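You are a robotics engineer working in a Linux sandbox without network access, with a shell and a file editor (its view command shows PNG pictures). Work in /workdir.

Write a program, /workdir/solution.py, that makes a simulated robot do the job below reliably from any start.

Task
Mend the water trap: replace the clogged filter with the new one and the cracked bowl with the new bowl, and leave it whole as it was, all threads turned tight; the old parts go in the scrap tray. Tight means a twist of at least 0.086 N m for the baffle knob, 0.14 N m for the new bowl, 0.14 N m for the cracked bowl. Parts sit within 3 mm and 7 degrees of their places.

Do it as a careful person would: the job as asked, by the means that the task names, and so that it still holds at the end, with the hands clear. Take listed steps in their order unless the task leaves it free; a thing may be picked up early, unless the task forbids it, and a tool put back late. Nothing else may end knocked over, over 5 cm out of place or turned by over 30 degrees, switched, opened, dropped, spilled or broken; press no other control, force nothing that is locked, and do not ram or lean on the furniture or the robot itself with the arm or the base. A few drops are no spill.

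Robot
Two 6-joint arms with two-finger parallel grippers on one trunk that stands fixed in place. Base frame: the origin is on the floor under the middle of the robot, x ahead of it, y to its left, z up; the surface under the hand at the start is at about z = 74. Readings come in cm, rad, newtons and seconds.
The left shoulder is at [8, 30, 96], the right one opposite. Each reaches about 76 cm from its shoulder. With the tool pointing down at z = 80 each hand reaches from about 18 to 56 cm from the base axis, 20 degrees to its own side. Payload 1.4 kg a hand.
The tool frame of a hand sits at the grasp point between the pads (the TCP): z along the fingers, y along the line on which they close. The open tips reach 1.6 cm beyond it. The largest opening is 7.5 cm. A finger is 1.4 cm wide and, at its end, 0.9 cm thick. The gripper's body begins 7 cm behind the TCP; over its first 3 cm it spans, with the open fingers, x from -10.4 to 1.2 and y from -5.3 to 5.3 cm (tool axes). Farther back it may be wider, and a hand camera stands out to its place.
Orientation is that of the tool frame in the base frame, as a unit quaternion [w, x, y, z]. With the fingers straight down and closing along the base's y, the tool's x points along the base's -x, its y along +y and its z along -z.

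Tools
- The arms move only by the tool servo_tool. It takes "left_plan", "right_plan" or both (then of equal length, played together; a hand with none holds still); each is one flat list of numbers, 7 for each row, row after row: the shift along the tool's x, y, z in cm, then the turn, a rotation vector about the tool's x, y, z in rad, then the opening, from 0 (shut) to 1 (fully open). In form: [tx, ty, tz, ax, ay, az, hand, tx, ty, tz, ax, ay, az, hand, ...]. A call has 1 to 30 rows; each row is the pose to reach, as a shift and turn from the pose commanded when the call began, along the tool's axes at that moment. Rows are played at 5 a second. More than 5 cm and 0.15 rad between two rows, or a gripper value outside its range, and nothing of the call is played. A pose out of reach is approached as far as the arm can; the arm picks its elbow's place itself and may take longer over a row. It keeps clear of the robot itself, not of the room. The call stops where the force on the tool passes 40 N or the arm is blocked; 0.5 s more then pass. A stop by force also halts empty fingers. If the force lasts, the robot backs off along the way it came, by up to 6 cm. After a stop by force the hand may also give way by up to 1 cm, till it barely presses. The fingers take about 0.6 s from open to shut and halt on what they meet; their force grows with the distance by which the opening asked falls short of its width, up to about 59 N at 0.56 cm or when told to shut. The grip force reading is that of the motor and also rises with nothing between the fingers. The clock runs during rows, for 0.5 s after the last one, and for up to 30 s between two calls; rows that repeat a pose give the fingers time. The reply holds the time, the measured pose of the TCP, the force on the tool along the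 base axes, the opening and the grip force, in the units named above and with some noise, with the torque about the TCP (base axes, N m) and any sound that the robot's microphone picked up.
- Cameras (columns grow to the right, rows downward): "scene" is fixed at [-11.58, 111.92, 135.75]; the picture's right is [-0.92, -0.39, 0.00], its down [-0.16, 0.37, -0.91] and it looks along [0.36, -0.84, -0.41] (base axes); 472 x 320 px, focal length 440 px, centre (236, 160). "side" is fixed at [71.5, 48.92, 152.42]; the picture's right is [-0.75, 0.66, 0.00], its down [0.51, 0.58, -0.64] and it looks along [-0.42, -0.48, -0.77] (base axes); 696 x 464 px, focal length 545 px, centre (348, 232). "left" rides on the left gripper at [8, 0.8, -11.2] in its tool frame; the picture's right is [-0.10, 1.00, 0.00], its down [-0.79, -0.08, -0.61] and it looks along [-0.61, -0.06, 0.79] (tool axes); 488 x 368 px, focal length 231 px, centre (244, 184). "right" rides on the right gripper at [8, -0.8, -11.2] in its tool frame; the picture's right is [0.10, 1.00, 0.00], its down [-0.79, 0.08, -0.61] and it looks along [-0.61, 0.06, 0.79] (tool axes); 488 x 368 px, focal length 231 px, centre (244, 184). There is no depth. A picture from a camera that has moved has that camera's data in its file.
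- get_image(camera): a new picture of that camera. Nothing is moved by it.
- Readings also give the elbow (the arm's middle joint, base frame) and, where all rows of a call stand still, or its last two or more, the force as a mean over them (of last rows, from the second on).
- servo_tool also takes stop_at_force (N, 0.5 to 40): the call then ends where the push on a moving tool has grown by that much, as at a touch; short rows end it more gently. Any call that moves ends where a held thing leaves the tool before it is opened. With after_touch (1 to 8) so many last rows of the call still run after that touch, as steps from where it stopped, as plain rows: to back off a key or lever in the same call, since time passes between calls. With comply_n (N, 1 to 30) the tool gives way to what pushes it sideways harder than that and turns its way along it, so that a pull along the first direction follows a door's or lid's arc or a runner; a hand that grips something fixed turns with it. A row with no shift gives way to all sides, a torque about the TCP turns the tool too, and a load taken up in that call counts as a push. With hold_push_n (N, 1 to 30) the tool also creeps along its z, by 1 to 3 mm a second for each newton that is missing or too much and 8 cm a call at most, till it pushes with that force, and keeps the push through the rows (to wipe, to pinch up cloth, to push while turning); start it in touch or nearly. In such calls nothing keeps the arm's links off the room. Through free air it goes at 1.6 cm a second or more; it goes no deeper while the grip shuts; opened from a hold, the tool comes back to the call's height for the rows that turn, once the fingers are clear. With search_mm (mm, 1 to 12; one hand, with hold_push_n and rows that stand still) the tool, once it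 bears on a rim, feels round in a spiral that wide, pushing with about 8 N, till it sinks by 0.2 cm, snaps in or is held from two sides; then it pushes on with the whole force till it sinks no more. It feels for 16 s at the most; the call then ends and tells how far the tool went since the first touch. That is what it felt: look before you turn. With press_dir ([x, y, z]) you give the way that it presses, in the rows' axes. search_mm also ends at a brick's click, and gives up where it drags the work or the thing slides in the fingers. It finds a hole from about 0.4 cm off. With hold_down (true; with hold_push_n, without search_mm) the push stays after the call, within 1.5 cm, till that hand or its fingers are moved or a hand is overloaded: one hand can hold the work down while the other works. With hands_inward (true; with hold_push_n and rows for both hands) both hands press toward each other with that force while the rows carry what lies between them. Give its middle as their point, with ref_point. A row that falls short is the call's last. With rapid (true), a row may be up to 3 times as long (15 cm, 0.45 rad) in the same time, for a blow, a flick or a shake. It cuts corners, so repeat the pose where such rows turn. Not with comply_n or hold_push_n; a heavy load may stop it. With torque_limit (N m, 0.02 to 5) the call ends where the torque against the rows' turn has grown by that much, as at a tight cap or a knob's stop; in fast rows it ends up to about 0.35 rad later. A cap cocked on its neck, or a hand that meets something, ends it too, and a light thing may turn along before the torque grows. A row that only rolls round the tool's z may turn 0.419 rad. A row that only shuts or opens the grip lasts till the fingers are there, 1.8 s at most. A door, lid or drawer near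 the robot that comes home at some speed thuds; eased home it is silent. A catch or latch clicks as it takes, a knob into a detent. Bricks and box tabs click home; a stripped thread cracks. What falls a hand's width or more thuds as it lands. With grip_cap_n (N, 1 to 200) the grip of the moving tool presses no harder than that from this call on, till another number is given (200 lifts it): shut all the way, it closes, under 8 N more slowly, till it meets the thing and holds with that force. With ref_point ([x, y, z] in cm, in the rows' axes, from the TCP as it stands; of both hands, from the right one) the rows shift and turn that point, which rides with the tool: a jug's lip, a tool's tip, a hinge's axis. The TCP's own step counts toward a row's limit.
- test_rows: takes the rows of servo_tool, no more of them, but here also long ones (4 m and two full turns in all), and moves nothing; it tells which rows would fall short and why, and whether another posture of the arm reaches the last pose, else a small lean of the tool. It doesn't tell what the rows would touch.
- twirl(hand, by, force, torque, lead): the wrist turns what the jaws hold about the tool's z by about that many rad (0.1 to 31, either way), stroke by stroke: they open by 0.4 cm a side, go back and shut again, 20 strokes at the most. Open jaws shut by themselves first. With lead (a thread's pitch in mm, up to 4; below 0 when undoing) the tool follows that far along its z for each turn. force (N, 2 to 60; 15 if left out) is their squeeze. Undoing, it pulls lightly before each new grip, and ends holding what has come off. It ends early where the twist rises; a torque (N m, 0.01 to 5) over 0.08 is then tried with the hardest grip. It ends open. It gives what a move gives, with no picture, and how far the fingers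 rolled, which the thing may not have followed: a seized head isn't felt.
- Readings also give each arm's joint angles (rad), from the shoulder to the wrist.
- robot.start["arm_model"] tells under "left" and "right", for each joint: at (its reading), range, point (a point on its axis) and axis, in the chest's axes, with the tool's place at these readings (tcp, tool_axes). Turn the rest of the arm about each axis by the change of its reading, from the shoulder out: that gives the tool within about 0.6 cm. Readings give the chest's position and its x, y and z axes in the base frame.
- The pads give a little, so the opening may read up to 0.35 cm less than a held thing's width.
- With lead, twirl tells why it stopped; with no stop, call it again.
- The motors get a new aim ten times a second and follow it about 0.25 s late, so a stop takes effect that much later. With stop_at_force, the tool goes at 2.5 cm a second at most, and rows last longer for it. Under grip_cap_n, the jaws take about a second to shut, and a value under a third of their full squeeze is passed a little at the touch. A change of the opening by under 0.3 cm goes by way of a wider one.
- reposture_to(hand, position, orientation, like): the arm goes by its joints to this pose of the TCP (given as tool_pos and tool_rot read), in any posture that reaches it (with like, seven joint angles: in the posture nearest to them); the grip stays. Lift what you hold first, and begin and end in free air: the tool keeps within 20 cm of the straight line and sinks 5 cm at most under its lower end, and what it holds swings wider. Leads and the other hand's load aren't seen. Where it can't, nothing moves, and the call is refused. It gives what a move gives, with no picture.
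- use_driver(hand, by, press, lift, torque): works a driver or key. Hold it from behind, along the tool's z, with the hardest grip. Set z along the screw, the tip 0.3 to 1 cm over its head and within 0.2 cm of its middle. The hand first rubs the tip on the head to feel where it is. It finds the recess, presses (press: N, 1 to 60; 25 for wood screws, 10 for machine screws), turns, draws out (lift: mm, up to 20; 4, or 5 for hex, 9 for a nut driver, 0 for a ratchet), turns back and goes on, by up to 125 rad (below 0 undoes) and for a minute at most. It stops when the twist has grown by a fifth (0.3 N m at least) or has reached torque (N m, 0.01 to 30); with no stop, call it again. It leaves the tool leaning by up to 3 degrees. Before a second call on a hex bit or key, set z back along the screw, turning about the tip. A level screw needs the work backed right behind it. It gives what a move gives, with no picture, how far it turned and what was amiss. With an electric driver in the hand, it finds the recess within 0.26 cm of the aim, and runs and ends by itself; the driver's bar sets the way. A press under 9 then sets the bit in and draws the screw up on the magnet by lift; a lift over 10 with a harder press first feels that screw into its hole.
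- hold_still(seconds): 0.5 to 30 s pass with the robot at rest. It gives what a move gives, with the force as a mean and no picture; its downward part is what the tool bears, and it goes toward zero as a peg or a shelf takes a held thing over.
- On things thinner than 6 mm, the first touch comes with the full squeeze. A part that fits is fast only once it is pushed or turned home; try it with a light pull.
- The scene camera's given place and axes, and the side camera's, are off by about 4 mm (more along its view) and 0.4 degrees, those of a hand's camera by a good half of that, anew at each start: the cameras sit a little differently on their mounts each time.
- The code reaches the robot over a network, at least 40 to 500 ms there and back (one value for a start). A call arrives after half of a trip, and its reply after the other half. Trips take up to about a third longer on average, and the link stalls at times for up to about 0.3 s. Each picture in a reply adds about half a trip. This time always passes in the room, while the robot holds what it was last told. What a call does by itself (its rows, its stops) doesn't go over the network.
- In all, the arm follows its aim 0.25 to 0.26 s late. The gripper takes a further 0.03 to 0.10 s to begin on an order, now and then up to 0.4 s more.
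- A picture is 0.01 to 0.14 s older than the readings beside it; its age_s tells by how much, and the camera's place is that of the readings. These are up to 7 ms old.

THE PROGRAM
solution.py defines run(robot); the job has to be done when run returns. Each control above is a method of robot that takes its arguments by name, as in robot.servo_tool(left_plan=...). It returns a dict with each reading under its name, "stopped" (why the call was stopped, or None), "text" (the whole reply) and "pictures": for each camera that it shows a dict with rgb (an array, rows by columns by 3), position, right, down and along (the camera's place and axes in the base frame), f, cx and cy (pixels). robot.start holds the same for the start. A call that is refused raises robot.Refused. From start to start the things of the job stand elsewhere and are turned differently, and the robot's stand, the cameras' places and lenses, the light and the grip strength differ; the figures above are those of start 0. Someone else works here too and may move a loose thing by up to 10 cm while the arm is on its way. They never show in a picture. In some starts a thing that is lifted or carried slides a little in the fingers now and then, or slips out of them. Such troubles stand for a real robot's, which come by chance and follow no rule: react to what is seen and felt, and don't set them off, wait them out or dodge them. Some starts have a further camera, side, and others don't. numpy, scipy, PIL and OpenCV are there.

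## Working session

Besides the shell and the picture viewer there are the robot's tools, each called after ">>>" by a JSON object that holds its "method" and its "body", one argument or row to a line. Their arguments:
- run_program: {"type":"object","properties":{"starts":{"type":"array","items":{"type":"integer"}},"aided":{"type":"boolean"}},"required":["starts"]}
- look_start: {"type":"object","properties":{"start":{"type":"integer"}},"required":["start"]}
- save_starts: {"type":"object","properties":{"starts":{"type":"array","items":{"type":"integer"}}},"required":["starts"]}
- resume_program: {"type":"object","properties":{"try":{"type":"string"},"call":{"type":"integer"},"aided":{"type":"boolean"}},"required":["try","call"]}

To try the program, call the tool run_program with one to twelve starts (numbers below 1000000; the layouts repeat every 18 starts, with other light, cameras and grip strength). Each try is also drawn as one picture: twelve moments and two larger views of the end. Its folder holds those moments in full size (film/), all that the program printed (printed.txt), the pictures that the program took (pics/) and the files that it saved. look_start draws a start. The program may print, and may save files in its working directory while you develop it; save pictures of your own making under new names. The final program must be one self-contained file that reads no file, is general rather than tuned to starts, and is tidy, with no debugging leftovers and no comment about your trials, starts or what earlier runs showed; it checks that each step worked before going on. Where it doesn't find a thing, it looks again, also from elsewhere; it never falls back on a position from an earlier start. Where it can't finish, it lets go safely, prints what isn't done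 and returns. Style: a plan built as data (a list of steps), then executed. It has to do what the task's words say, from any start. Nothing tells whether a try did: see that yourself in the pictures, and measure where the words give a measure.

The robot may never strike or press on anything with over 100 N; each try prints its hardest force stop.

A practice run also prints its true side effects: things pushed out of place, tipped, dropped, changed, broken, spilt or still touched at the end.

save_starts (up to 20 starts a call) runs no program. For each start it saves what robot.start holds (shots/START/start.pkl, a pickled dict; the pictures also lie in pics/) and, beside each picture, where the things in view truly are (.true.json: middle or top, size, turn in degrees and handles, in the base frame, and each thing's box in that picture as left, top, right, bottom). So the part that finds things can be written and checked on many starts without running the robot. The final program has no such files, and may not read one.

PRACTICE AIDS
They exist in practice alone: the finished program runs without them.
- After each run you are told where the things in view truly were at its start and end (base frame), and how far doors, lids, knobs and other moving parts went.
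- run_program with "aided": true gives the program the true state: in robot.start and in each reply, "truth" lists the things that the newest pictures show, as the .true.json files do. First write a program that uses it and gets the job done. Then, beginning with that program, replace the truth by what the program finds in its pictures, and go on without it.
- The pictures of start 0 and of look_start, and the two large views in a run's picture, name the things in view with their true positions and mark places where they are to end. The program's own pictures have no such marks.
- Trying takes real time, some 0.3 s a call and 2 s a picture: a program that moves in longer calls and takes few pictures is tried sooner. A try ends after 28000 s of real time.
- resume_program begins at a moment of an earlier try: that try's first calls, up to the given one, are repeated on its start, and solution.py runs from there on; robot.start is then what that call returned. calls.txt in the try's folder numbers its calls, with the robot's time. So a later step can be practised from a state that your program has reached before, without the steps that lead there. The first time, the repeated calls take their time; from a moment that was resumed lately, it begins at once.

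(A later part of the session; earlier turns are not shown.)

```bash
cd /workdir && cat src/35_shapes.py src/40_things.py
```

```text
# ---------------------------------------------------------------- shapes and their outlines

def outside(*gaps):
    """Signed distance from a box, given the distances from its faces along each axis."""
    return np.sqrt(sum(np.maximum(gap, 0.0) ** 2 for gap in gaps)) + np.minimum(functools.reduce(np.maximum, gaps), 0.0)


def box_distance(points, half):
    return outside(*(np.abs(points[..., k]) - reach for k, reach in enumerate(half)))


def ring_distance(points, pose, rings):
    """Signed distance from a stack of discs, each as wide as the wider of the two rings that bound it."""
    y = pose.local(points)
    r, h = np.hypot(y[..., 0], y[..., 1]), y[..., 2]
    gap = outside(r - max(radius for _, radius in rings), np.maximum(rings[0][0] - h, h - rings[-1][0]))
    near = gap < 2.0
    if near.any():
        r, h = r[near], h[near]
        gap[near] = np.min([outside(r - max(r0, r1), np.maximum(h0 - h, h - h1))
                            for (h0, r0), (h1, r1) in zip(rings, rings[1:]) if h1 > h0], 0)
    return gap


def ring_points(rings, count=12):
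    angles = np.arange(count) * 2 * np.pi / count
    return np.array([[r * np.cos(a), r * np.sin(a), h] for h, r in rings for a in angles])


@dataclass
class Outline:
    """Points on the edges that a thing shows; inward leads from each to the face with the given shade."""
    points: np.ndarray
    tangents: np.ndarray
    inward: np.ndarray
    shades: np.ndarray
    borders: np.ndarray

    def __getitem__(self, k):
        return Outline(*(column[k] for column in vars(self).values()))

    @staticmethod
    def joined(pieces):
        return Outline(*(np.concatenate([np.broadcast_to(piece[k], piece[0].shape[:1] + ((3,) if k < 3 else ()))
                                         for piece in pieces]) for k in range(5)))


SIGHT_STEPS = np.array([0.2, 0.4, 0.7, 1.0, 1.4, 1.9, 2.5, 3.2, 4.0, 5.0, 6.2, 7.5, 9.0])


def sight_lines(points, eye):
    return points[:, None] + unit(eye - points)[:, None] * SIGHT_STEPS[:, None]


class Round:
    """A solid of revolution. Each corner of its profile is a height, a radius and the next face's shade."""

    def __init__(self, *profile):
        self.corners = np.array([corner[:2] for corner in profile], float)
        self.shades = [corner[2] for corner in profile[:-1]]
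        self.ways = unit(np.diff(self.corners, axis=0))
        self.rings = [tuple(corner) for corner in self.corners[1:-1]]
        self.height, self.radius = self.corners.max(0)

    def outline(self, eye):
        """The edges seen from a point in the solid's own frame."""
        way = eye - EZ * self.height / 2
        seen = self.seen_from(round(angle_between(way, EZ) * 20) / 20, np.exp(round(np.log(norm(way)) * 8) / 8))
        R = turn(EZ * np.arctan2(eye[1], eye[0])).T
        return Outline(seen.points @ R, seen.tangents @ R, seen.inward @ R, seen.shades, seen.borders)

    @functools.lru_cache(maxsize=None)
    def seen_from(self, slant, distance):
        eye = distance * np.array([np.sin(slant), 0.0, np.cos(slant)]) + EZ * self.height / 2
        pieces = []

        def spokes(angles):
            return np.stack([np.cos(angles), np.sin(angles), 0 * angles], -1)

        for k, (h, r) in enumerate(self.corners):
            count = int(max(r * 30, 14)) if r else 0
            angles = np.arange(count) * 2 * np.pi / max(count, 1)
            out = spokes(angles)
            points = out * r + EZ * h
            faces = [(j, sign) for j, sign in ((k - 1, -1), (k, 1)) if 0 <= j < len(self.ways) and self.shades[j]]
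            shown = [(unit(eye - points) * (out * self.ways[j, 0] - EZ * self.ways[j, 1])).sum(1) for j, _ in faces]
            shades = [self.shades[j] for j, _ in faces]
            sharp = len(faces) == 2 and self.ways[k - 1] @ self.ways[k] < 0.5
            for n, (j, sign) in enumerate(faces):
                other = shown[1 - n] if len(faces) == 2 else np.full(count, -1.0)
                if "black" in shades and len(set(shades)) == 2:
                    keep, border = (other <= 0) | (shades[n] == "black"), np.ones(count, bool)
                else:
                    keep, border = (other <= 0) | sharp & (shown[n] > other), other < 0.1
                keep &= (shown[n] > 0) & (len(faces) == 2 or k in (0, len(self.ways)) or self.shades[j] == "pale")
                inward = sign * (out * self.ways[j, 1] + EZ * self.ways[j, 0])
                pieces.append((points[keep], np.cross(EZ, out[keep]), inward[keep], self.shades[j], border[keep]))
        for start, end, way, shade in zip(self.corners, self.corners[1:], self.ways, self.shades):
            if way[0] > 0.05 and shade:
                count = int(norm(end - start) / 0.22) + 1
                h, r = (start + (end - start) * (np.arange(count)[:, None] + 0.5) / count).T
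                cosine = (r + way[1] / way[0] * (eye[2] - h)) / max(eye[0], 1e-6)
                keep = np.abs(cosine) < 1
                for side in (1, -1):
                    out = spokes(side * np.arccos(cosine[keep]))
                    points = out * r[keep, None] + EZ * h[keep, None]
                    pieces.append((points, out * way[1] + EZ * way[0], way[1] * EZ - way[0] * out, shade, True))
        outline = Outline.joined(pieces)
        lines = sight_lines(outline.points, eye)
        radii = np.interp(lines[..., 2], *np.array(self.rings).T, left=0.0, right=0.0)
        return outline[~(np.hypot(lines[..., 0], lines[..., 1]) < radii - 0.04).any(1)]


class Box:
    """An open box, known by its silhouette."""

    def __init__(self, half, heights, shade):
        self.half, (self.foot, self.height), self.shade, self.radius = half, heights, shade, half.min()

    def outline(self, eye):
        pieces = []
        for axis, side in itertools.product((0, 1), (1, -1)):
            out, way = side * np.eye(3)[axis], np.eye(3)[1 - axis]
            length = self.half[1 - axis] - 0.8
            points = out * self.half[axis] + way * np.linspace(-length, length, int(4 * length))[:, None]
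            height = self.height if eye @ out < self.half[axis] else self.foot
            pieces.append((points + EZ * height, way, -out, self.shade, True))
        return Outline.joined(pieces)


# ---------------------------------------------------------------- the things on the bench

@dataclass
class Kind:
    """How a part is gripped and where it belongs. Pinch counts from its foot, other heights from the board.

    On the trap its foot has to slip over an edge at each of the entries, rests at loose, and is home at seat.
    It is put there with the lean, give or take the leeway. Lying on its side, its axis falls by slope.
    """
    width: float
    pinch: float
    rise: float
    entries: tuple
    loose: float
    seat: float
    pitch: float = 0.0
    tight: float = 0.0
    force: float = 0.0
    lean: float = 0.3
    leeway: float = 0.35
    slope: float = 0.0


STUD_TOP = 7.5
BOWL = Kind(width=4.05, pinch=2.9, rise=6.0, entries=(8.0, 3.9), loose=3.4, seat=3.0,
            pitch=0.2, tight=0.14, force=22.0, lean=0.0, leeway=np.pi, slope=0.03)
KNOB = Kind(width=2.55, pinch=1.0, rise=4.0, entries=(STUD_TOP,), loose=7.2, seat=6.6,
            pitch=0.1, tight=0.086, force=35.0)
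FILTER = Kind(width=1.85, pinch=1.4, rise=4.5, entries=(STUD_TOP,), loose=4.2, seat=4.2)


def bowl_shape(wall, dome):
    return Round((0.0, 1.85, "black"), (0.0, 2.2, "black"), (1.0, 2.2, "black"), (1.12, 2.09, wall),
                 (5.2, 2.07, wall), (5.5, 1.97, dome), (5.8, 1.66, dome), (6.1, 1.1, dome),
                 (6.35, 0.36, "amber"), (7.15, 0.34, "amber"), (7.15, 0.0))


def filter_shape(side, end):
    return Round((0.0, 0.33, end), (0.0, 0.95, side), (2.4, 0.95, end), (2.4, 0.33))


KNOB_SHAPE = Round((0.0, 0.3, "blue"), (0.0, 0.8, "blue"), (0.22, 1.26, "blue"), (1.38, 1.28, "blue"), (1.38, 0.31))
HEAD = Round((3.0, 0.0, None), (3.0, 1.76, "pale"), (3.88, 1.76, "pale"), (3.88, 1.46, "black"), (3.88, 1.1, None),
             (4.2, 0.95, None), (4.2, 0.27, "amber"), (7.4, 0.28, "amber"), (STUD_TOP, 0.2, "amber"), (STUD_TOP, 0.0))
HEAD_RINGS = ((0.0, 4.0), (2.6, 4.0), (3.0, 2.8), (3.0, 1.8), (4.0, 1.8), (4.0, 1.0), (4.2, 1.0), (4.2, 0.3), (STUD_TOP, 0.3))
NEST_HALF = np.array([3.4, 3.4, 1.1])
TRAY_HALF = np.array([7.5, 5.5, 2.5])
TRAY_FLOOR = 0.4
LEAFLET_FOOT, LEAFLET_SLOPE = 18.0, 0.55
TABLE_SPAN = np.array([-32.0, 19.0])


@dataclass
class Part:
    """A thing on the bench, seen where a match has enough quality.

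    Each of its marks catches the eye: a shade, its height and its radius (below 0 for a hole).
    """
    name: str
    shape: object
    enough: float
    marks: list = None
    kind: Kind = None
    pose: Pose = None
    last_place: np.ndarray = None

    def lose(self, place):
        self.pose, self.last_place = None, place

    @property
    def middle(self):
        return self.pose.place(EZ * self.shape.height / 2)

    @property
    def upright(self):
        return self.pose.axis[2] > 0.95


class Bench:
    """What is known of the things in the world, and how far points are from them."""

    def __init__(self):
        self.head = Part("trap head", HEAD, 0.35)
        self.tray = Part("scrap tray", Box(TRAY_HALF[:2] - 0.06, (0.2, 2.4), "red"), 0.42, [("red", 1.2, 5.0)])
        self.parts = {part.name: part for part in (
            Part("cracked bowl", bowl_shape("smoky", "amber"), 0.38, [("amber", 5.0, 2.0)], BOWL),
            Part("baffle knob", KNOB_SHAPE, 0.45, [("blue", 0.9, 1.3)], KNOB),
            Part("clogged filter", filter_shape("brown", "brown"), 0.42, [("brown", 1.2, 1.0)], FILTER),
            Part("new filter", filter_shape("pale", "white"), 0.55, [("white", 2.4, -0.4), ("white", 1.5, 0.9)], FILTER),
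            Part("new bowl", bowl_shape("clear", "clear"), 0.38, [("amber", 6.7, 0.4), ("black", 0.5, 1.8)], BOWL))}

    @property
    def trap(self):
        return self.head.pose.p

    def in_tray(self, point, margin=0.0):
        return self.tray.pose is not None and bool(np.all(np.abs(self.tray.pose.local(point)[:2]) < TRAY_HALF[:2] - margin))

    def on_trap(self, part, pose=None):
        pose = pose or part.pose
        return pose is not None and self.head.pose is not None and norm((pose.p - self.trap)[:2]) < 0.8 and pose.p[2] > 2.5

    def loose_things(self):
        """The things that someone may have moved."""
        parts = [part for part in self.parts.values() if part.pose is not None and not self.on_trap(part)]
        return [self.tray] + [part for part in parts if not self.in_tray(part.middle)]

    def level(self, point, part=None):
        """The height of what a thing at this place would stand on."""
        if part is self.parts["cracked bowl"] and self.head.pose is None:
            return BOWL.seat
        if self.in_tray(point) and part is not self.tray:
            return self.tray.pose.p[2] + TRAY_FLOOR
        return 0.0 if np.all(np.abs(point[:2]) < BOARD_HALF) else TABLE_Z

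    def resting(self, part, pose):
        """The nearest pose in which a part stands or lies on what is under it."""
        middle = pose.place(EZ * part.shape.height / 2)
        if part is self.tray:
            return Pose(at_height(middle, self.level(middle, part)), turn(EZ * np.arctan2(pose.R[1, 0], pose.R[0, 0])))
        if self.on_trap(part, pose):
            return along(middle - EZ * part.shape.height / 2)
        if abs(pose.axis[2]) > 0.7:
            axis, height = unit(pose.axis * EZ), part.shape.height / 2
        else:
            axis = unit(unit(at_height(pose.axis, 0.0)) - EZ * part.kind.slope)
            height = part.shape.radius - 2.6 * part.kind.slope
        return along(at_height(middle, self.level(middle, part) + height) - axis * part.shape.height / 2, axis)

    def floor_gap(self, points):
        """How high points are over the floor that lies under them or close beside."""
        floor = np.where(np.all(np.abs(points[..., :2]) < BOARD_HALF + 0.65, -1), 0.0, TABLE_Z)
        if self.tray.pose is not None:
            in_tray = np.all(np.abs(self.tray.pose.local(points)[..., :2]) < TRAY_HALF[:2], -1)
            floor = np.where(in_tray, self.tray.pose.p[2] + TRAY_FLOOR, floor)
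        return points[..., 2] - floor

    def gap(self, points, without=None):
        gaps = [LEAFLET_FOOT + LEAFLET_SLOPE * points[..., 2] - points[..., 0]]
        if self.head.pose is not None and without is not self.head:
            gaps.append(box_distance(points - self.trap, NEST_HALF))
            gaps.append(ring_distance(points, along(self.trap), HEAD_RINGS))
        if self.tray.pose is not None and without is not self.tray:
            y = self.tray.pose.local(points)
            gaps.append(outside(np.abs(box_distance(y, TRAY_HALF[:2]) + 0.2) - 0.2, y[..., 2] - TRAY_HALF[2]))
        gaps += [ring_distance(points, part.pose, part.shape.rings) for part in self.parts.values()
                 if part.pose is not None and part is not without]
        return np.min(gaps, 0)


# ---------------------------------------------------------------- grips

PINCH = np.array([-0.15, 0.0, 0.85])
SPINS = np.arange(24) * np.pi / 12
LEANS = np.array([0.0, 0.3, 0.55, 0.85, -0.3, -0.55, -0.75, -0.88, np.pi / 2, -np.pi / 2])
# Slices through a finger from the tip back: z, how far it reaches along -x, and its thickness.
FINGER_SLICES = ((1.6, 0.7, 0.6), (1.25, 1.25, 0.7), (0.3, 2.4, 0.8), (-0.6, 4.4, 0.9), (-1.5, 6.2, 1.1),
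                 (-2.3, 6.6, 1.4), (-3.3, 7.4, 2.0), (-4.2, 8.6, 2.5), (-5.2, 10.2, 3.0))
FINGER_POINTS = np.array([[x, y, z] for z, back, thick in FINGER_SLICES for y in (0.0, thick / 2, thick)
                          for x in np.linspace(0.55, -back, int(back / 1.2) + 2)])
BODY_POINTS = np.array([*itertools.product(np.linspace(-10.8, 1.6, 7), np.linspace(-6.0, 6.0, 7), [-6.4]),
                        *itertools.product((-8.8, -7.3, -5.8), (-2.4, -0.8, 0.8, 2.4), [-4.2]),
                        *itertools.product((-11.0, -4.4, 2.0), (-6.5, 0.0, 6.5), (-10.5,)),
                        *itertools.product((-10.0, 1.0), (-4.0, 4.0), (-15.0, -20.0)),
                        *[[x, y, z] for x, z in ((5.8, -11.8), (10.0, -9.4), (11.5, -11.7)) for y in (-2.6, 0.0, 2.6)]])
SIGHT_RAYS = np.array([[u, v, 1.0] for u in (-0.9, -0.45, 0.0, 0.45, 0.9) for v in (-0.7, -0.45, -0.2)])


def hand_points(opening):
    finger = FINGER_POINTS + EY * opening / 2
    return np.vstack([finger, finger * [1, -1, 1], BODY_POINTS])


def grip(kind, spin, lean):
    """The tool in the frame of the part that it pinches."""
    R = hand_pose(np.zeros(3), spin, lean).R
    return Pose(EZ * kind.pinch - R @ PINCH, R)


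def ease_of(arm, bench, tools, opening, rise, without=None, margin=0.3):
    """How well the hand can come down to each of these poses and go up again; -inf where it cannot."""
    merit = np.full(len(tools.p), -np.inf)
    k = np.nonzero((np.abs(tools.R[:, 2, 1]) < 0.15) & (tools.axis[:, 2] < -0.6))[0]
    k = k[bench.floor_gap(tools[k].place(hand_points(opening))).min(-1) > 0.08]
    if not len(k):
        return merit
    tools = tools[k]
    points = tools.place(hand_points(opening))
    gap = np.min([bench.gap(points + EZ * h, without).min(-1) for h in (0.0, rise / 2, rise)], 0)
    room = np.minimum(arm.room(tools), arm.room(tools.moved(EZ * rise)))
    camera = tools @ arm.mount
    rays = SIGHT_RAYS @ transposed(camera.R)
    ground = camera.p[:, None] + rays * camera.p[:, None, 2:] / np.maximum(-rays[..., 2:], 0.3)
    sight = (np.all(np.abs(ground[..., :2]) < BOARD_HALF - 1, -1) & (rays[..., 2] < -0.3)).mean(1)
    good = np.minimum(gap / 1.2, 1.0) + np.minimum(room / 0.2, 1.0) + np.minimum(2 * sight, 1.0)
    merit[k] = np.where((gap > margin) & (room > margin / 10), good, -np.inf)
    return merit


def pinched(inside):
    """The pose of a round part in the hand, squared up by the pads and spun so that its y is the tool's."""
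    axis = unit(inside.axis * [1, 0, 1])
    return Pose(inside.p, np.column_stack([np.cross(EY, axis), EY, axis]))


def grasps(arm, bench, part, pose, spare):
    """All grips on a part with this pose, the jaws wider than it by spare, and their merits by lean and spin."""
    opening, (most, margin) = part.kind.width + spare, (0.35, 0.3) if spare > 2.0 else (0.65, 0.1)
    tools = pose @ batch([grip(part.kind, spin, lean) for lean in LEANS for spin in SPINS])
    low = bench.floor_gap(tools.place(hand_points(opening))).min(-1)
    tools = tools.moved(EZ * np.clip(0.22 - low, 0.0, most)[:, None])
    return tools, ease_of(arm, bench, tools, opening, part.kind.rise, part, margin).reshape(len(LEANS), -1)


def placings(arm, bench, part, site, inside, held=False):
    """The best tool pose that brings a part with this pose in the hand to a site, and its merit.

    On the bench it may be set down a little tipped; once it is held, any way that gets it down will do.
    """
    kind, tips = part.kind, np.zeros(1)
    if site.axis[2] > 0.95 and site.p[2] < 1.0:
        tips = np.array([0.0, 0.25, -0.25] + [0.6, -0.6, 1.1, -1.1] * held)
    stands = batch([Pose(EZ * part.shape.radius * abs(np.sin(tip)), turn(EZ * spin) @ turn(EY * tip))
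                    for tip in tips for spin in SPINS])
    tools = site @ stands @ inside.inverse()
    drop = np.clip(0.13 - bench.floor_gap(tools.place(hand_points(kind.width + 1.6))).min(-1), 0.0, 1.5 if held else 0.1)
    tools = tools.moved(EZ * drop[:, None])
    merit = ease_of(arm, bench, tools, kind.width + 1.6, kind.rise, part, 0.1 if held else 0.3)
    merit -= 8 * np.abs(np.repeat(tips, len(SPINS))) + 3 * drop + 0.1 * np.abs(wrap(yaw_of(tools) - arm.yaw))
    return tools[merit.argmax()], merit.max()
```

```bash
cd /workdir && cat src/50_sight.py
```

```text
# ---------------------------------------------------------------- finding things in pictures

def ramp(x, zero, one):
    return np.clip((x - zero) / (one - zero), 0.0, 1.0)


# How well a pixel has a shade, from the logarithms of its lightness, red and blue against the mat's.
SHADES = {
    "amber": lambda light, red, blue: ramp(blue, -0.25, -0.5) * ramp(red, 0.65, 0.45),
    "blue": lambda light, red, blue: ramp(blue - red, 0.12, 0.3),
    "red": lambda light, red, blue: ramp(red, 0.33, 0.5) * ramp(blue, -0.55, -0.35),
    "black": lambda light, red, blue: ramp(light, -0.3, -0.8),
    "brown": lambda light, red, blue: ramp(light, 0.5, 0.1) * ramp(red - blue, 0.06, 0.2) * ramp(red, 0.85, 0.65),
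    "smoky": lambda light, red, blue: ramp(red - blue, -0.05, 0.12) * ramp(red, 0.75, 0.55),
    "white": lambda light, red, blue: ramp(light, 0.1, 1.3) * ramp(np.abs(red - blue), 0.35, 0.2),
    "pale": lambda light, red, blue: ramp(light, -1.0, -0.6) * ramp(np.abs(red - blue), 0.35, 0.2),
    "clear": lambda light, red, blue: ramp(light, -1.0, -0.6) * ramp(blue - red, -0.12, 0.03) * ramp(blue - red, 0.5, 0.3),
}
SHADE_NAMES = np.array(sorted(SHADES))
RARE_SHADES = np.isin(SHADE_NAMES, ["red", "blue"])
STANDING = np.array([3.0, 3.0, 0.12, 0.012, 0.012, 0.012])
LYING = np.array([3.0, 3.0, 0.12, 0.03, 0.03, 1.0])
MOUNTED = np.array([1.0, 1.0, 1.0, 0.02, 0.02, 0.02])
PINCHED = np.array([0.5, 0.06, 0.5, 0.015, 0.2, 0.015])
SUNK = np.array([0.05, 0.05, 0.5, 0.015, 0.015, 0.015])
ACROSS = np.array([0.3, 0.3, 0.003, 0.002, 0.002, 0.002])


def lattice(*spans):
    """All shifts within (reach, step) along each of the given directions."""
    rows = [np.outer(np.arange(-round(reach / step), round(reach / step) + 1) * step, way) for way, reach, step in spans]
    return np.array([sum(row) for row in itertools.product(*rows)])


def around(reach, step):
    return lattice((EX, reach, step), (EY, reach, step))


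@dataclass
class Match:
    """A pose for a thing, how well the pictures bear it out, and the share of its outline that is in view."""
    pose: Pose = None
    quality: float = 0.0
    shown: float = 0.0

    @property
    def worth(self):
        return self.quality * min(self.shown / 0.6, 1.0)


class Sight:
    """Lays the outlines of things on one view."""

    def __init__(self, view, mat, bench, load=None):
        self.view, self.bench, self.load = view, bench, load
        self.sharp = np.log(view.rgb + 25)
        plain = cv2.medianBlur(view.rgb.astype(np.uint8), 3).astype(np.float32)
        self.plain = np.log(cv2.morphologyEx(plain, cv2.MORPH_OPEN, np.ones((3, 3), np.uint8)) + 25)
        raw, rel = np.log(plain + 6), np.log((plain + 6) / (mat + 6)).astype(np.float32)
        light = rel.mean(-1)
        tints = [rel[..., k] - rel[..., 1] for k in (0, 2)]
        glare = (light > 0.75) & (np.abs(raw[..., 0] - raw[..., 2]) < np.abs(tints[0] - tints[1]))
        tints = [np.where(glare, raw[..., k] - raw[..., 1], tint) for k, tint in zip((0, 2), tints)]
        self.shades = np.stack([SHADES[name](light, *tints) for name in SHADE_NAMES], -1)

    def in_view(self, points):
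        """Whether points are in the picture and not behind the own fingers."""
        view = self.view
        uv, hand = view.pixels(points), view.tool.local(points)
        between = (np.abs(hand[..., 1]) < view.opening / 2 + 0.15) & (hand[..., 2] > -5.0) & (np.abs(hand[..., 0]) < 4.0)
        return view.shows(uv) | between & view.frames(uv)

    def edges(self, part, pose, every=1):
        """The outline of a part that nothing hides, in the world, with its normals in the picture."""
        view = self.view
        whole = part.shape.outline(pose.local(view.pose.p))[::every]
        points = pose.place(whole.points)
        uv = view.pixels(points)
        normals = unit(view.pixels(points + 0.01 * whole.tangents @ pose.R.T) - uv)[:, ::-1] * [1, -1]
        normals *= -np.sign(((view.pixels(points + 0.01 * whole.inward @ pose.R.T) - uv) * normals).sum(1))[:, None]
        lines = sight_lines(points, view.pose.p)
        clear = self.bench.gap(lines, part).min(1) > -0.05
        if self.load and self.load[0] is not part:
            clear &= ring_distance(lines, self.load[1], self.load[0].shape.rings).min(1) > 0.1
        edges = Outline(points, normals, whole.inward, np.searchsorted(SHADE_NAMES, whole.shades), whole.borders)
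        return edges[clear], max(len(points), 1)

    def shown(self, part, pose):
        edges, count = self.edges(part, pose, 4)
        return self.in_view(edges.points).sum() / count

    def scores(self, part, pose, shifts):
        """How well the outline lies on the picture at each of these shifts of a pose."""
        edges, count = self.edges(part, pose, 2)
        points = edges.points + shifts[:, None]
        uv, seen = self.view.pixels(points), self.in_view(points)
        inner, outer = uv - 2.0 * edges.tangents, uv + 2.0 * edges.tangents
        step = np.sqrt((self.view.pick(self.plain, inner) - self.view.pick(self.plain, outer)) ** 2 @ np.ones(3))
        shade = self.view.pick(self.shades, inner, edges.shades)
        drop = edges.borders * (shade - self.view.pick(self.shades, outer, edges.shades))
        return ((np.tanh(step / 0.3) * shade + 0.5 * drop) * seen).sum(1) / np.maximum(seen.sum(1), 0.6 * count)

    def measure(self, part, pose, pivot, reach):
        """How far the picture's edges lie from an outline, and how that changes as it moves, turns or swells."""
        view = self.view
        edges, count = self.edges(part, pose)
        edges = edges[self.in_view(edges.points)]
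        uv, normals = view.pixels(edges.points), edges.tangents
        found, strength = view.edges(self.sharp, uv, normals, reach, 0)
        moves = [np.broadcast_to(way, edges.points.shape) for way in np.eye(3)]
        moves += [np.cross(way, edges.points - pivot) for way in np.eye(3)]
        J = np.stack([((view.pixels(edges.points + 1e-3 * move) - uv) * normals).sum(1) * 1e3 for move in moves]
                     + [1.0 * edges.borders], 1)
        inner, outer = (ramp(view.pick(self.shades, uv + way * normals, edges.shades), 0.1, 0.6) for way in (-2.0, 3.5))
        shade = inner * (1 - outer * edges.borders * RARE_SHADES[edges.shades])
        self.last = edges  # DEV
        return found, J, strength * (np.abs(found) < reach - 0.1), shade, edges.borders, np.full(len(uv), 1 / count)

    def spots(self, shade, height, radius):
        """Pixels at which a mark may be, the likeliest first."""
        view = self.view
        image = self.shades[..., np.searchsorted(SHADE_NAMES, shade)]
        uv = np.stack(np.meshgrid(*(np.arange(n) + 0.5 for n in image.shape[::-1])), -1)[::2, ::2]
        places = view.on_level(uv, height)
        size = abs(radius) * view.f / np.maximum(view.pose.local(places)[..., 2], 1.0)
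        scales = abs(radius) * view.f / np.array([45.0, 30.0, 20.0, 13.0])
        if radius < 0:
            filled = [cv2.morphologyEx(image, cv2.MORPH_CLOSE, np.ones((int(3 * s) | 1,) * 2, np.uint8)) for s in scales]
            blobs = [cv2.blur((full - image) * full, (3, 3)) for full in filled]
        else:
            image = image * (view.hidden == 0)
            blobs = [cv2.blur(image, (int(1.6 * s) | 1,) * 2) - cv2.blur(image, (int(3.6 * s) | 1,) * 2) for s in scales]
        blobs = np.choose(np.abs(np.log(size[..., None] / scales)).argmin(-1), [blob[::2, ::2] for blob in blobs])
        blobs *= (TABLE_SPAN[0] < places[..., 0]) & (places[..., 0] < TABLE_SPAN[1]) & (size > 0.8 * scales[0]) & view.shows(uv)
        found = []
        while len(found) < 4 and blobs.max() > 0.06:
            k = np.unravel_index(blobs.argmax(), blobs.shape)
            found.append(uv[k])
            blobs[np.linalg.norm(uv - uv[k], axis=-1) < max(2.5 * size[k], 12)] = 0.0
        return found

    def proposals(self, part, lying):
        """Rough poses for a part that stands or lies anywhere in the view, with their scores."""
        view, bench = self.view, self.bench
        for shade, height, radius in part.marks:
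            above = part.shape.radius if lying else height
            for uv in self.spots(shade, above, radius):
                floor = bench.level(view.on_level(uv, above), part)
                at = view.on_level(uv, floor + above)
                if lying:
                    guesses = [along(at - heading(angle) * height, heading(angle)) for angle in SPINS[::2]]
                else:
                    guesses = [Pose(at_height(at, floor), turn(EZ * angle)) for angle in SPINS[:1 if part.kind else 12]]
                yield rough([self], part, guesses, around(0.3 + 0.45 * abs(radius), 0.18 if part.kind else 0.4))

    def recheck(self, part, pose, reach):
        """The match for a part that rests within reach of a pose."""
        pose = self.bench.resting(part, pose)
        return match([self], part, [pose], around(reach, 0.14), STANDING if part.kind and abs(pose.axis[2]) > 0.7 else LYING)

    def across(self, part, pose):
        """The match for a part that may have shifted a little across the line of sight."""
        ray = along(np.zeros(3), pose.place(EZ * part.shape.height / 2) - self.view.pose.p).R
        return match([self], part, [pose], lattice((ray[:, 0], 0.24, 0.08), (ray[:, 1], 0.24, 0.08)), ACROSS, ray)


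def rough(sights, part, guesses, shifts):
    """The best of the guessed poses, each moved by each of the shifts, and its score."""
    scores = np.mean([[sight.scores(part, guess, shifts) for guess in guesses] for sight in sights], 0)
    guess, shift = np.unravel_index(scores.argmax(), scores.shape)
    return guesses[guess].moved(shifts[shift]), scores.max()


def refine(sights, part, pose, spread, axes=np.eye(3)):
    """Lays a part's outline on the edges in the pictures. The spread along these axes holds it near the pose."""
    half = Pose(EZ * part.shape.height / 2, np.eye(3))
    middle = prior = pose @ half
    weights, swell = np.diag(1 / np.r_[spread, 0.3]) @ block_diag(axes.T, axes.T, 1.0), 0.0
    for reach in (3.0, 2.0, 1.5, 1.5):
        found, J, strength, shade, borders, share = map(np.concatenate, zip(
            *(sight.measure(part, middle @ half.inverse(), middle.p, reach) for sight in sights)))
        if len(found) < 15:
            return Match()
        trust = ramp(strength, 0.02, 0.1) * np.where(borders, 1.0, 0.4) * 300 * share
        off, step = np.r_[prior.gap_to(middle), 0.0], np.r_[np.zeros(6), swell]
        for _ in range(5):
            w = trust / (1 + ((found - J @ step) / (0.35 * reach)) ** 2)
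            step = np.linalg.solve((J.T * w) @ J + weights.T @ weights, (J.T * w) @ found - weights.T @ weights @ off)
        middle, swell = middle.nudged(step[:6]), step[6]
    hit, say = ramp(strength, 0.02, 0.06) * ramp(np.abs(found - J @ step), 1.1, 0.6), np.where(borders, 1.0, 0.3)
    sights[0].fit = (hit, shade)  # DEV
    return Match(middle @ half.inverse(), np.average(hit, weights=say) * np.average(shade, weights=say), share.sum())


def match(sights, part, guesses, shifts, spread, axes=np.eye(3)):
    pose, score = rough(sights, part, guesses, shifts)
    return refine(sights, part, pose, spread, axes) if score > 0.1 else Match()


def support(sights, part, pose):
    """How much these sights speak for or against a part near a pose, and the pose that the best one gives."""
    votes = []
    for sight in sights:
        weight = ramp(sight.shown(part, pose), 0.3, 0.8) * min(25.0 / norm(pose.p - sight.view.pose.p), 1.0) ** 2
        if weight > 0.1:
            found = sight.recheck(part, pose, 0.5 if sight.view.fixed else 0.9)
            votes.append((weight * (found.quality - part.enough), found.pose or pose))
    return sum(vote for vote, _ in votes), max(votes, key=lambda vote: vote[0], default=(0.0, pose))[1]


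def best_place(sights, part, postures=(False, True)):
    """How much these sights speak for the likeliest place of a part, and its pose there."""
    best = (0.0, None)
    best_place.all = []  # DEV
    for lying in postures:
        proposals = [(score, pose, sight) for sight in sights for pose, score in sight.proposals(part, lying)]
        matches = [sight.recheck(part, pose, 0.15) for _, pose, sight in sorted(proposals, key=lambda p: -p[0])[:16]]
        poses = []
        for found in sorted(matches, key=lambda found: -found.worth):
            if found.worth > 0.7 * part.enough and all(norm(found.pose.p - pose.p) > 0.6 for pose in poses):
                if not part.kind or sights[0].bench.gap(found.pose.place([EZ * part.shape.height / 2]), part)[0] > 0.3:
                    poses.append(found.pose)
        votes = [support(sights, part, pose) for pose in poses[:5]]
        best_place.all += [(v[0], lying, v[1]) for v in votes]  # DEV
        best = max([best] + votes, key=lambda vote: vote[0])
        if best[0] > 0.25 or not part.kind:
            break
    return best
```

```bash
cd /workdir && cat src/55_watch.py
```

```text
# ---------------------------------------------------------------- moving and looking

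PARKING = np.array([22.0, 42.0, 98.0])
MID_AIR = np.array([36.0, 18.0, 97.0])
SURVEY = (((40.0, 2.0, 90.0), 0.0), ((40.0, 8.0, 90.0), -0.9), ((31.0, 7.0, 93.0), 0.2),
          ((43.0, 14.0, 91.0), 0.5), ((42.0, 28.0, 92.0), -0.6), ((29.0, 27.0, 95.0), 0.1))
SURVEY_SHIFTS = (((0.0, 0.0, 0.0), 0.0), ((-3.0, 9.0, 0.0), 0.6), ((7.0, 7.0, -1.0), -0.5))
HEAD_TOP = np.array([[r * np.cos(a), r * np.sin(a), 2.9] for r in np.arange(2.0, 2.8, 0.15) for a in np.arange(0, 6.28, 0.07)])


@dataclass
class Hold:
    """A part in a hand: its pose there, how the hand's camera first saw it, and whether it has slid since."""
    arm: Arm
    part: Part
    inside: Pose
    seen: Match
    slid: bool = False

    @property
    def pose(self):
        return self.arm.pose @ self.inside


class Mover:
    """Both arms at the bench, one at work and the other waiting at the side."""

    def __init__(self, robot):
        self.arms = [Arm(robot, name, (43.0, 0.0, 75.0)) for name in ("right", "left")]
        self.bench = Bench()
        self.held = None
        self.grips_tried = []
        for arm in self.arms:
            arm.mount = fit_mount(View(robot.start["pictures"][arm.name]), arm.side)[0]

    def travel(self, arm, goal, opening=None):
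        """Takes one hand to a pose in free air, clear of all things."""
        for other in self.arms:
            if other is not arm and not other.parked:
                self.park(other)
        arm.parked = False
        self.swing_over(arm, goal, opening)

    def park(self, arm):
        self.swing_over(arm, hand_pose(PARKING * [1, arm.side, 1] - arm.calibration.board, 0.0))
        arm.parked = True

    def swing_over(self, arm, goal, opening=None):
        """Moves a hand in one arch or, where that is not clear, by way of the free air over the bench."""
        if arm.room(goal) < 0:
            raise Trouble(f"the {arm.name} arm does not reach {np.round(goal.p, 1)}")
        if not any(self.arch_to(arm, goal, opening, 0.3) for _ in range(2)):
            self.arch_to(arm, hand_pose(MID_AIR * [1, arm.side, 1] - arm.calibration.board, -0.4 * arm.side), opening, 1.5)
            if not self.arch_to(arm, goal, opening, 1.2):
                raise Trouble(f"the {arm.name} hand finds no clear way to {np.round(goal.p, 1)}")

    def arch_to(self, arm, goal, opening, daring):
        """Takes the lowest arch that is clear, giving up so much of the usual distance at most. False where none is."""
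        points, end = hand_points(max(arm.width, opening or 0.0)), arm.joints_for(goal)
        if self.held and self.held.arm is arm:
            points, opening = np.vstack([points, self.held.inside.place(ring_points(self.held.part.shape.rings))]), None
        ways = []
        for lift in (0.0, 0.07, 0.15, 0.25, 0.4):
            path = arm.arch(end, lift)
            swept = batch([arm.calibration.predict(q, arm.way)[0] for q in path]).place(points)
            gap, room = np.minimum(self.bench.gap(swept), self.bench.floor_gap(swept)).min(-1), arm.chain.room(path)
            short = min(gap.min() - min(gap[0] - 0.15, gap[-1] - 0.15, 2.3), 25 * (room.min() - min(room[0], 0.02, room[-1])) + 0.1)
            ways.append((min(short, 0.0), path))
            if short >= 0:
                break
        short, path = max(ways, key=lambda way: way[0])
        LOG('travel', arm.name, goal.p, 'yaw %.1f' % yaw_of(goal), 'lift', len(ways), 'short %.2f' % short)  # DEV
        if short < -daring:
            return False
        there = arm.follow(path, opening=opening)
        if arm.stopped:
            raise Trouble(f"the {arm.name} arm was stopped on its way: {arm.stopped}")
        return there

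    def glide_to(self, arm, goal, speed=7.0):
        if not arm.go(goal, speed=speed):
            raise Trouble(f"the {arm.name} hand was stopped near {np.round(goal.p, 1)}: {arm.stopped}")

    @staticmethod
    def raised(arm, tool, least, most):
        """The pose that lies as far over a tool pose, within these bounds, as the arm reaches with ease."""
        poses = batch([tool.moved(EZ * rise) for rise in np.linspace(least, max(least, most), 7)])
        return poses[max(int(np.cumprod(arm.room(poses) > 0.03).sum()) - 1, 0)]


class Watcher(Mover):
    """Keeps what is known of the bench up to date with the hands' cameras."""

    def sight(self, arm, view):
        load = (self.held.part, view.tool @ self.held.inside) if self.held and self.held.arm is arm else None
        return Sight(view, np.median(arm.mat_colours, 0), self.bench, load)

    def look(self, arm):
        return self.sight(arm, arm.look())

    def survey(self, arm, shift, swivel):
        """Looks over one side of the table, and ties the arm's world frame to the board."""
        views = []
        for k, (place, yaw) in enumerate(SURVEY):
            goal = hand_pose(np.add(place, shift) * [1, arm.side, 1] - arm.calibration.board, (yaw + swivel) * arm.side)
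            if arm.room(goal) > 0.01:
                self.travel(arm, goal, FULL_OPENING)
                views.append(arm.look())
            fixed = [view for view in views if view.fixed]
            if fixed and k in (2, len(SURVEY) - 1):
                offset = board_offset(fixed, 1 if arm.anchored else 7)
                arm.calibration.board += offset
                arm.anchored = True
                for view in views:
                    view.pose, view.tool = view.pose.moved(-offset), view.tool.moved(-offset)
        for other in self.arms:
            if not other.mat_colours:
                other.calibration.board = arm.calibration.board.copy()
        return [self.sight(arm, view) for view in views] if arm.anchored else []

    def find(self, parts):
        """Looks over the whole table, from ever other places, till these parts are found."""
        for shift, swivel in SURVEY_SHIFTS:
            sights = [sight for arm in sorted(self.arms, key=lambda arm: arm.parked) for sight in self.survey(arm, shift, swivel)]
            if all(arm.anchored for arm in self.arms):
                parts = [part for part in parts if not self.spot(part, sights)]
            if not parts:
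                return
        raise Trouble("not found: " + ", ".join(part.name for part in parts))

    def spot(self, part, sights, least=0.05, postures=(False, True)):
        """Takes the pose of a part from the place that these sights speak for. False where there is none."""
        if self.bench.head.pose is None and part.name == "cracked bowl":
            postures = (False,)
        votes, pose = best_place(sights, part, postures)
        LOG('spot', part.name, '%.2f' % votes, pose and (pose.p, pose.axis), pose and ERR(self, part, pose))  # DEV
        if votes < least:
            return False
        part.pose = self.bench.resting(part, pose)
        if self.bench.head.pose is None and part.name == "cracked bowl":
            self.bench.head.pose = along(at_height(pose.p, 0.0))
        return True

    def view_from_two_sides(self, point, height):
        """Two sights of a place from a hand that hovers over it, turned far apart."""
        best = (-np.inf,)
        for arm in [self.held.arm] if self.held else self.arms:
            offsets = np.vstack([np.zeros(3), *(unit(at_height(arm.shoulder - point, 0.0)) * d for d in (-8, -4, 4, 8, 14))])
            offsets, yaws = map(np.array, zip(*itertools.product(offsets, arm.bearing(point) + np.linspace(-2, 2, 17))))
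            tools = batch([hand_pose(at_height(point, height) + offset, yaw) for offset, yaw in zip(offsets, yaws)])
            merit = ease_of(arm, self.bench, tools, FULL_OPENING, 0.0, margin=1.0) - 0.25 * np.linalg.norm(offsets, axis=1)
            pairs = merit + merit[:, None] + 1.5 * np.minimum(np.abs(yaws - yaws[:, None]), 2.0) - 1.5 * arm.parked
            pairs -= 0.05 * np.abs(wrap(yaws - arm.yaw))[:, None]
            if pairs.max() > best[0]:
                best = (pairs.max(), arm, tools[np.array(np.unravel_index(pairs.argmax(), pairs.shape))])
        if len(best) == 1:
            return []
        sights, arm = [], best[1]
        for k in range(2):
            self.travel(arm, best[2][k], FULL_OPENING)
            sights.append(self.look(arm))
        return sights

    def search(self, part):
        """Finds a part that is not where it was: near its last place, else anywhere."""
        bench = self.bench
        if part.pose is not None:
            part.lose(part.middle)
        LOG('search', part.name, part.last_place)  # DEV
        place, part.last_place = part.last_place, None
        if place is not None:
            sights = self.view_from_two_sides(place, 14.5)
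            near_trap = part.kind and norm((place - bench.trap)[:2]) < 3.0
            if sights and (near_trap and self.gauge(part, sights) or self.spot(part, sights, 0.12)):
                return
        self.find([part])

    def locate(self, part):
        if part.pose is None and not (self.held and self.held.part is part):
            self.search(part)

    def confirm(self, part, sight, reach):
        """Refines the pose of a part that is about where it was. False where it is not seen there."""
        found = sight.recheck(part, part.pose, reach)
        LOG('   confirm', part.name, 'q %.2f shown %.2f' % (found.quality, found.shown), found.pose and (found.pose.p - part.pose.p, ERR(self, part, found.pose)))  # DEV
        if found.quality < 0.85 * part.enough or found.shown < 0.25:
            return False
        rest = self.bench.resting(part, found.pose)
        part.pose = Pose(at_height(rest.p, part.pose.p[2]), rest.R) if self.bench.on_trap(part) else rest
        return True

    def notice(self, sight, but=None):
        """Whether a loose thing shows somewhere else than it was."""
        moved = False
        for part in self.bench.loose_things():
            if part is not but and part.pose is not None and support([sight], part, part.pose)[0] <= 0:
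                before = part.pose
                if self.spot(part, [sight], 0.12, (False,)) and norm(part.pose.p - before.p) > 0.8:
                    LOG('NOTICED', part.name, before.p, part.pose.p)  # DEV
                    moved = True
        return moved

    def gauge(self, part, sights):
        """Measures where on the trap's stud a part sits. False where it is not seen there."""
        kind, bench = part.kind, self.bench
        low, high = (kind.seat - 0.15, kind.entries[-1] + 0.3) if kind else (0.0, 0.0)
        shifts = lattice((EX, 0.39, 0.13), (EY, 0.39, 0.13), (EZ, (high - low) / 2, 0.15))
        found = match(sights, part, [along(at_height(bench.trap, (low + high) / 2))], shifts, MOUNTED if kind else STANDING)
        LOG('   gauge', part.name, 'q %.2f shown %.2f' % (found.quality, found.shown), found.pose and (found.pose.p - bench.trap, found.pose.axis[:2], ERR(self, part, found.pose)))  # DEV
        if found.quality < 0.75 * part.enough or found.shown < 0.5:
            return False
        axis = found.pose.place(EZ * (part.shape.height / 2 if kind else STUD_TOP - 1.0))
        part.pose = along(at_height(axis, found.pose.p[2]))
        bench.head.pose = along(at_height(axis, 0.0))
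        return True

    def inspect(self, part):
        """Looks at what is uppermost on the trap from two sides. False where that is not this part."""
        top = part.kind.loose + part.shape.height if part.kind else STUD_TOP
        sights = self.view_from_two_sides(self.bench.trap, max(top, STUD_TOP) + 3.4)
        for sight in sights:
            self.notice(sight, part)
        return bool(sights) and self.gauge(part, sights)

    def note_hold(self, arm, part, pose, sight):
        """Notes that a hand has a part with this pose, and how that looks from its camera."""
        inward, seen = sight.view.tool.inverse(), sight.across(part, pose)
        self.held = Hold(arm, part, pinched(inward @ pose), Match(inward @ (seen.pose or pose), seen.quality))
        part.lose(pose.p)

    def check_grip(self):
        """Notes where the held part has slipped out of the fingers."""
        held = self.held
        if held and held.arm.width < 0.45 * held.part.kind.width:
            self.held = None
            held.part.lose(held.arm.pose.p)
            raise Trouble(f"the {held.part.name} slipped out of the fingers")

    def sits_still(self, sight):
        """Whether the held part sits in the fingers as it did; where not, its new pose is taken."""
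        self.check_grip()
        held, tool = self.held, sight.view.tool
        part, before = held.part, tool @ held.seen.pose
        same = sight.across(part, before)
        LOG('   in hand', part.name, 'q %.2f of %.2f' % (same.quality, held.seen.quality), same.pose and 'shift %.2f' % norm(same.pose.p - before.p), 'err', ERR(self, part, tool @ held.inside), 'w %.2f' % held.arm.width)  # DEV
        if same.quality > 0.45 * held.seen.quality and norm(same.pose.p - before.p) < 0.09:
            return True
        sunk = match([sight], part, [before], lattice((EZ, 1.4, 0.1)) - EZ * 0.8, SUNK)
        tips = [tool @ Pose(PINCH - R @ PINCH, R) @ held.inside for R in (turn(EY * a) for a in np.arange(-4, 5) * 0.13)]
        shifts = lattice((tool.R[:, 0], 1.0, 0.17), (tool.R[:, 2], 1.5, 0.17)) - EZ * 0.5
        tipped = match([sight], part, tips, shifts, PINCHED, tool.R)
        found = tipped if tipped.quality > sunk.quality + 0.12 else sunk
        LOG('SLID?', part.name, 'sunk %.2f tipped %.2f' % (sunk.quality, tipped.quality), found.pose and (before.gap_to(found.pose), ERR(self, part, found.pose)))  # DEV
        if found.quality < max(0.5 * part.enough, same.quality - 0.1):
            return True
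        self.note_hold(held.arm, part, found.pose, sight)
        self.held.slid = True
        return False

    def head_follows(self, before, after):
        """Whether the trap's head has risen from one sight to the next."""
        points, (part, pose) = self.bench.trap + HEAD_TOP, after.load
        clear = ring_distance(sight_lines(points, after.view.pose.p), pose, part.shape.rings).min(1) > 0.3
        for sight, rise in ((before, 0.0), (after, 0.0), (after, 0.6)):
            clear &= sight.view.shows(sight.view.pixels(points + EZ * rise))
        if clear.sum() < 30:
            return False
        patch = before.view.sample(before.sharp, before.view.pixels(points[clear]))
        shifts = lattice((EZ, 0.7, 0.05), (after.view.pose.R[:, 0], 0.15, 0.05)) + EZ * 0.5
        misfit = np.abs(after.view.sample(after.sharp, after.view.pixels(points[clear] + shifts[:, None])) - patch).mean((1, 2))
        LOG('   head', clear.sum(), shifts[misfit.argmin()], 'risen %.3f still %.3f' % (misfit[shifts[:, 2] > 0.22].min(), misfit[shifts[:, 2] < 0.22].min()), 'rise', after.view.tool.p - before.view.tool.p, ERR(self, self.bench.head, self.bench.head.pose))  # DEV
        return shifts[misfit.argmin(), 2] > 0.22
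```

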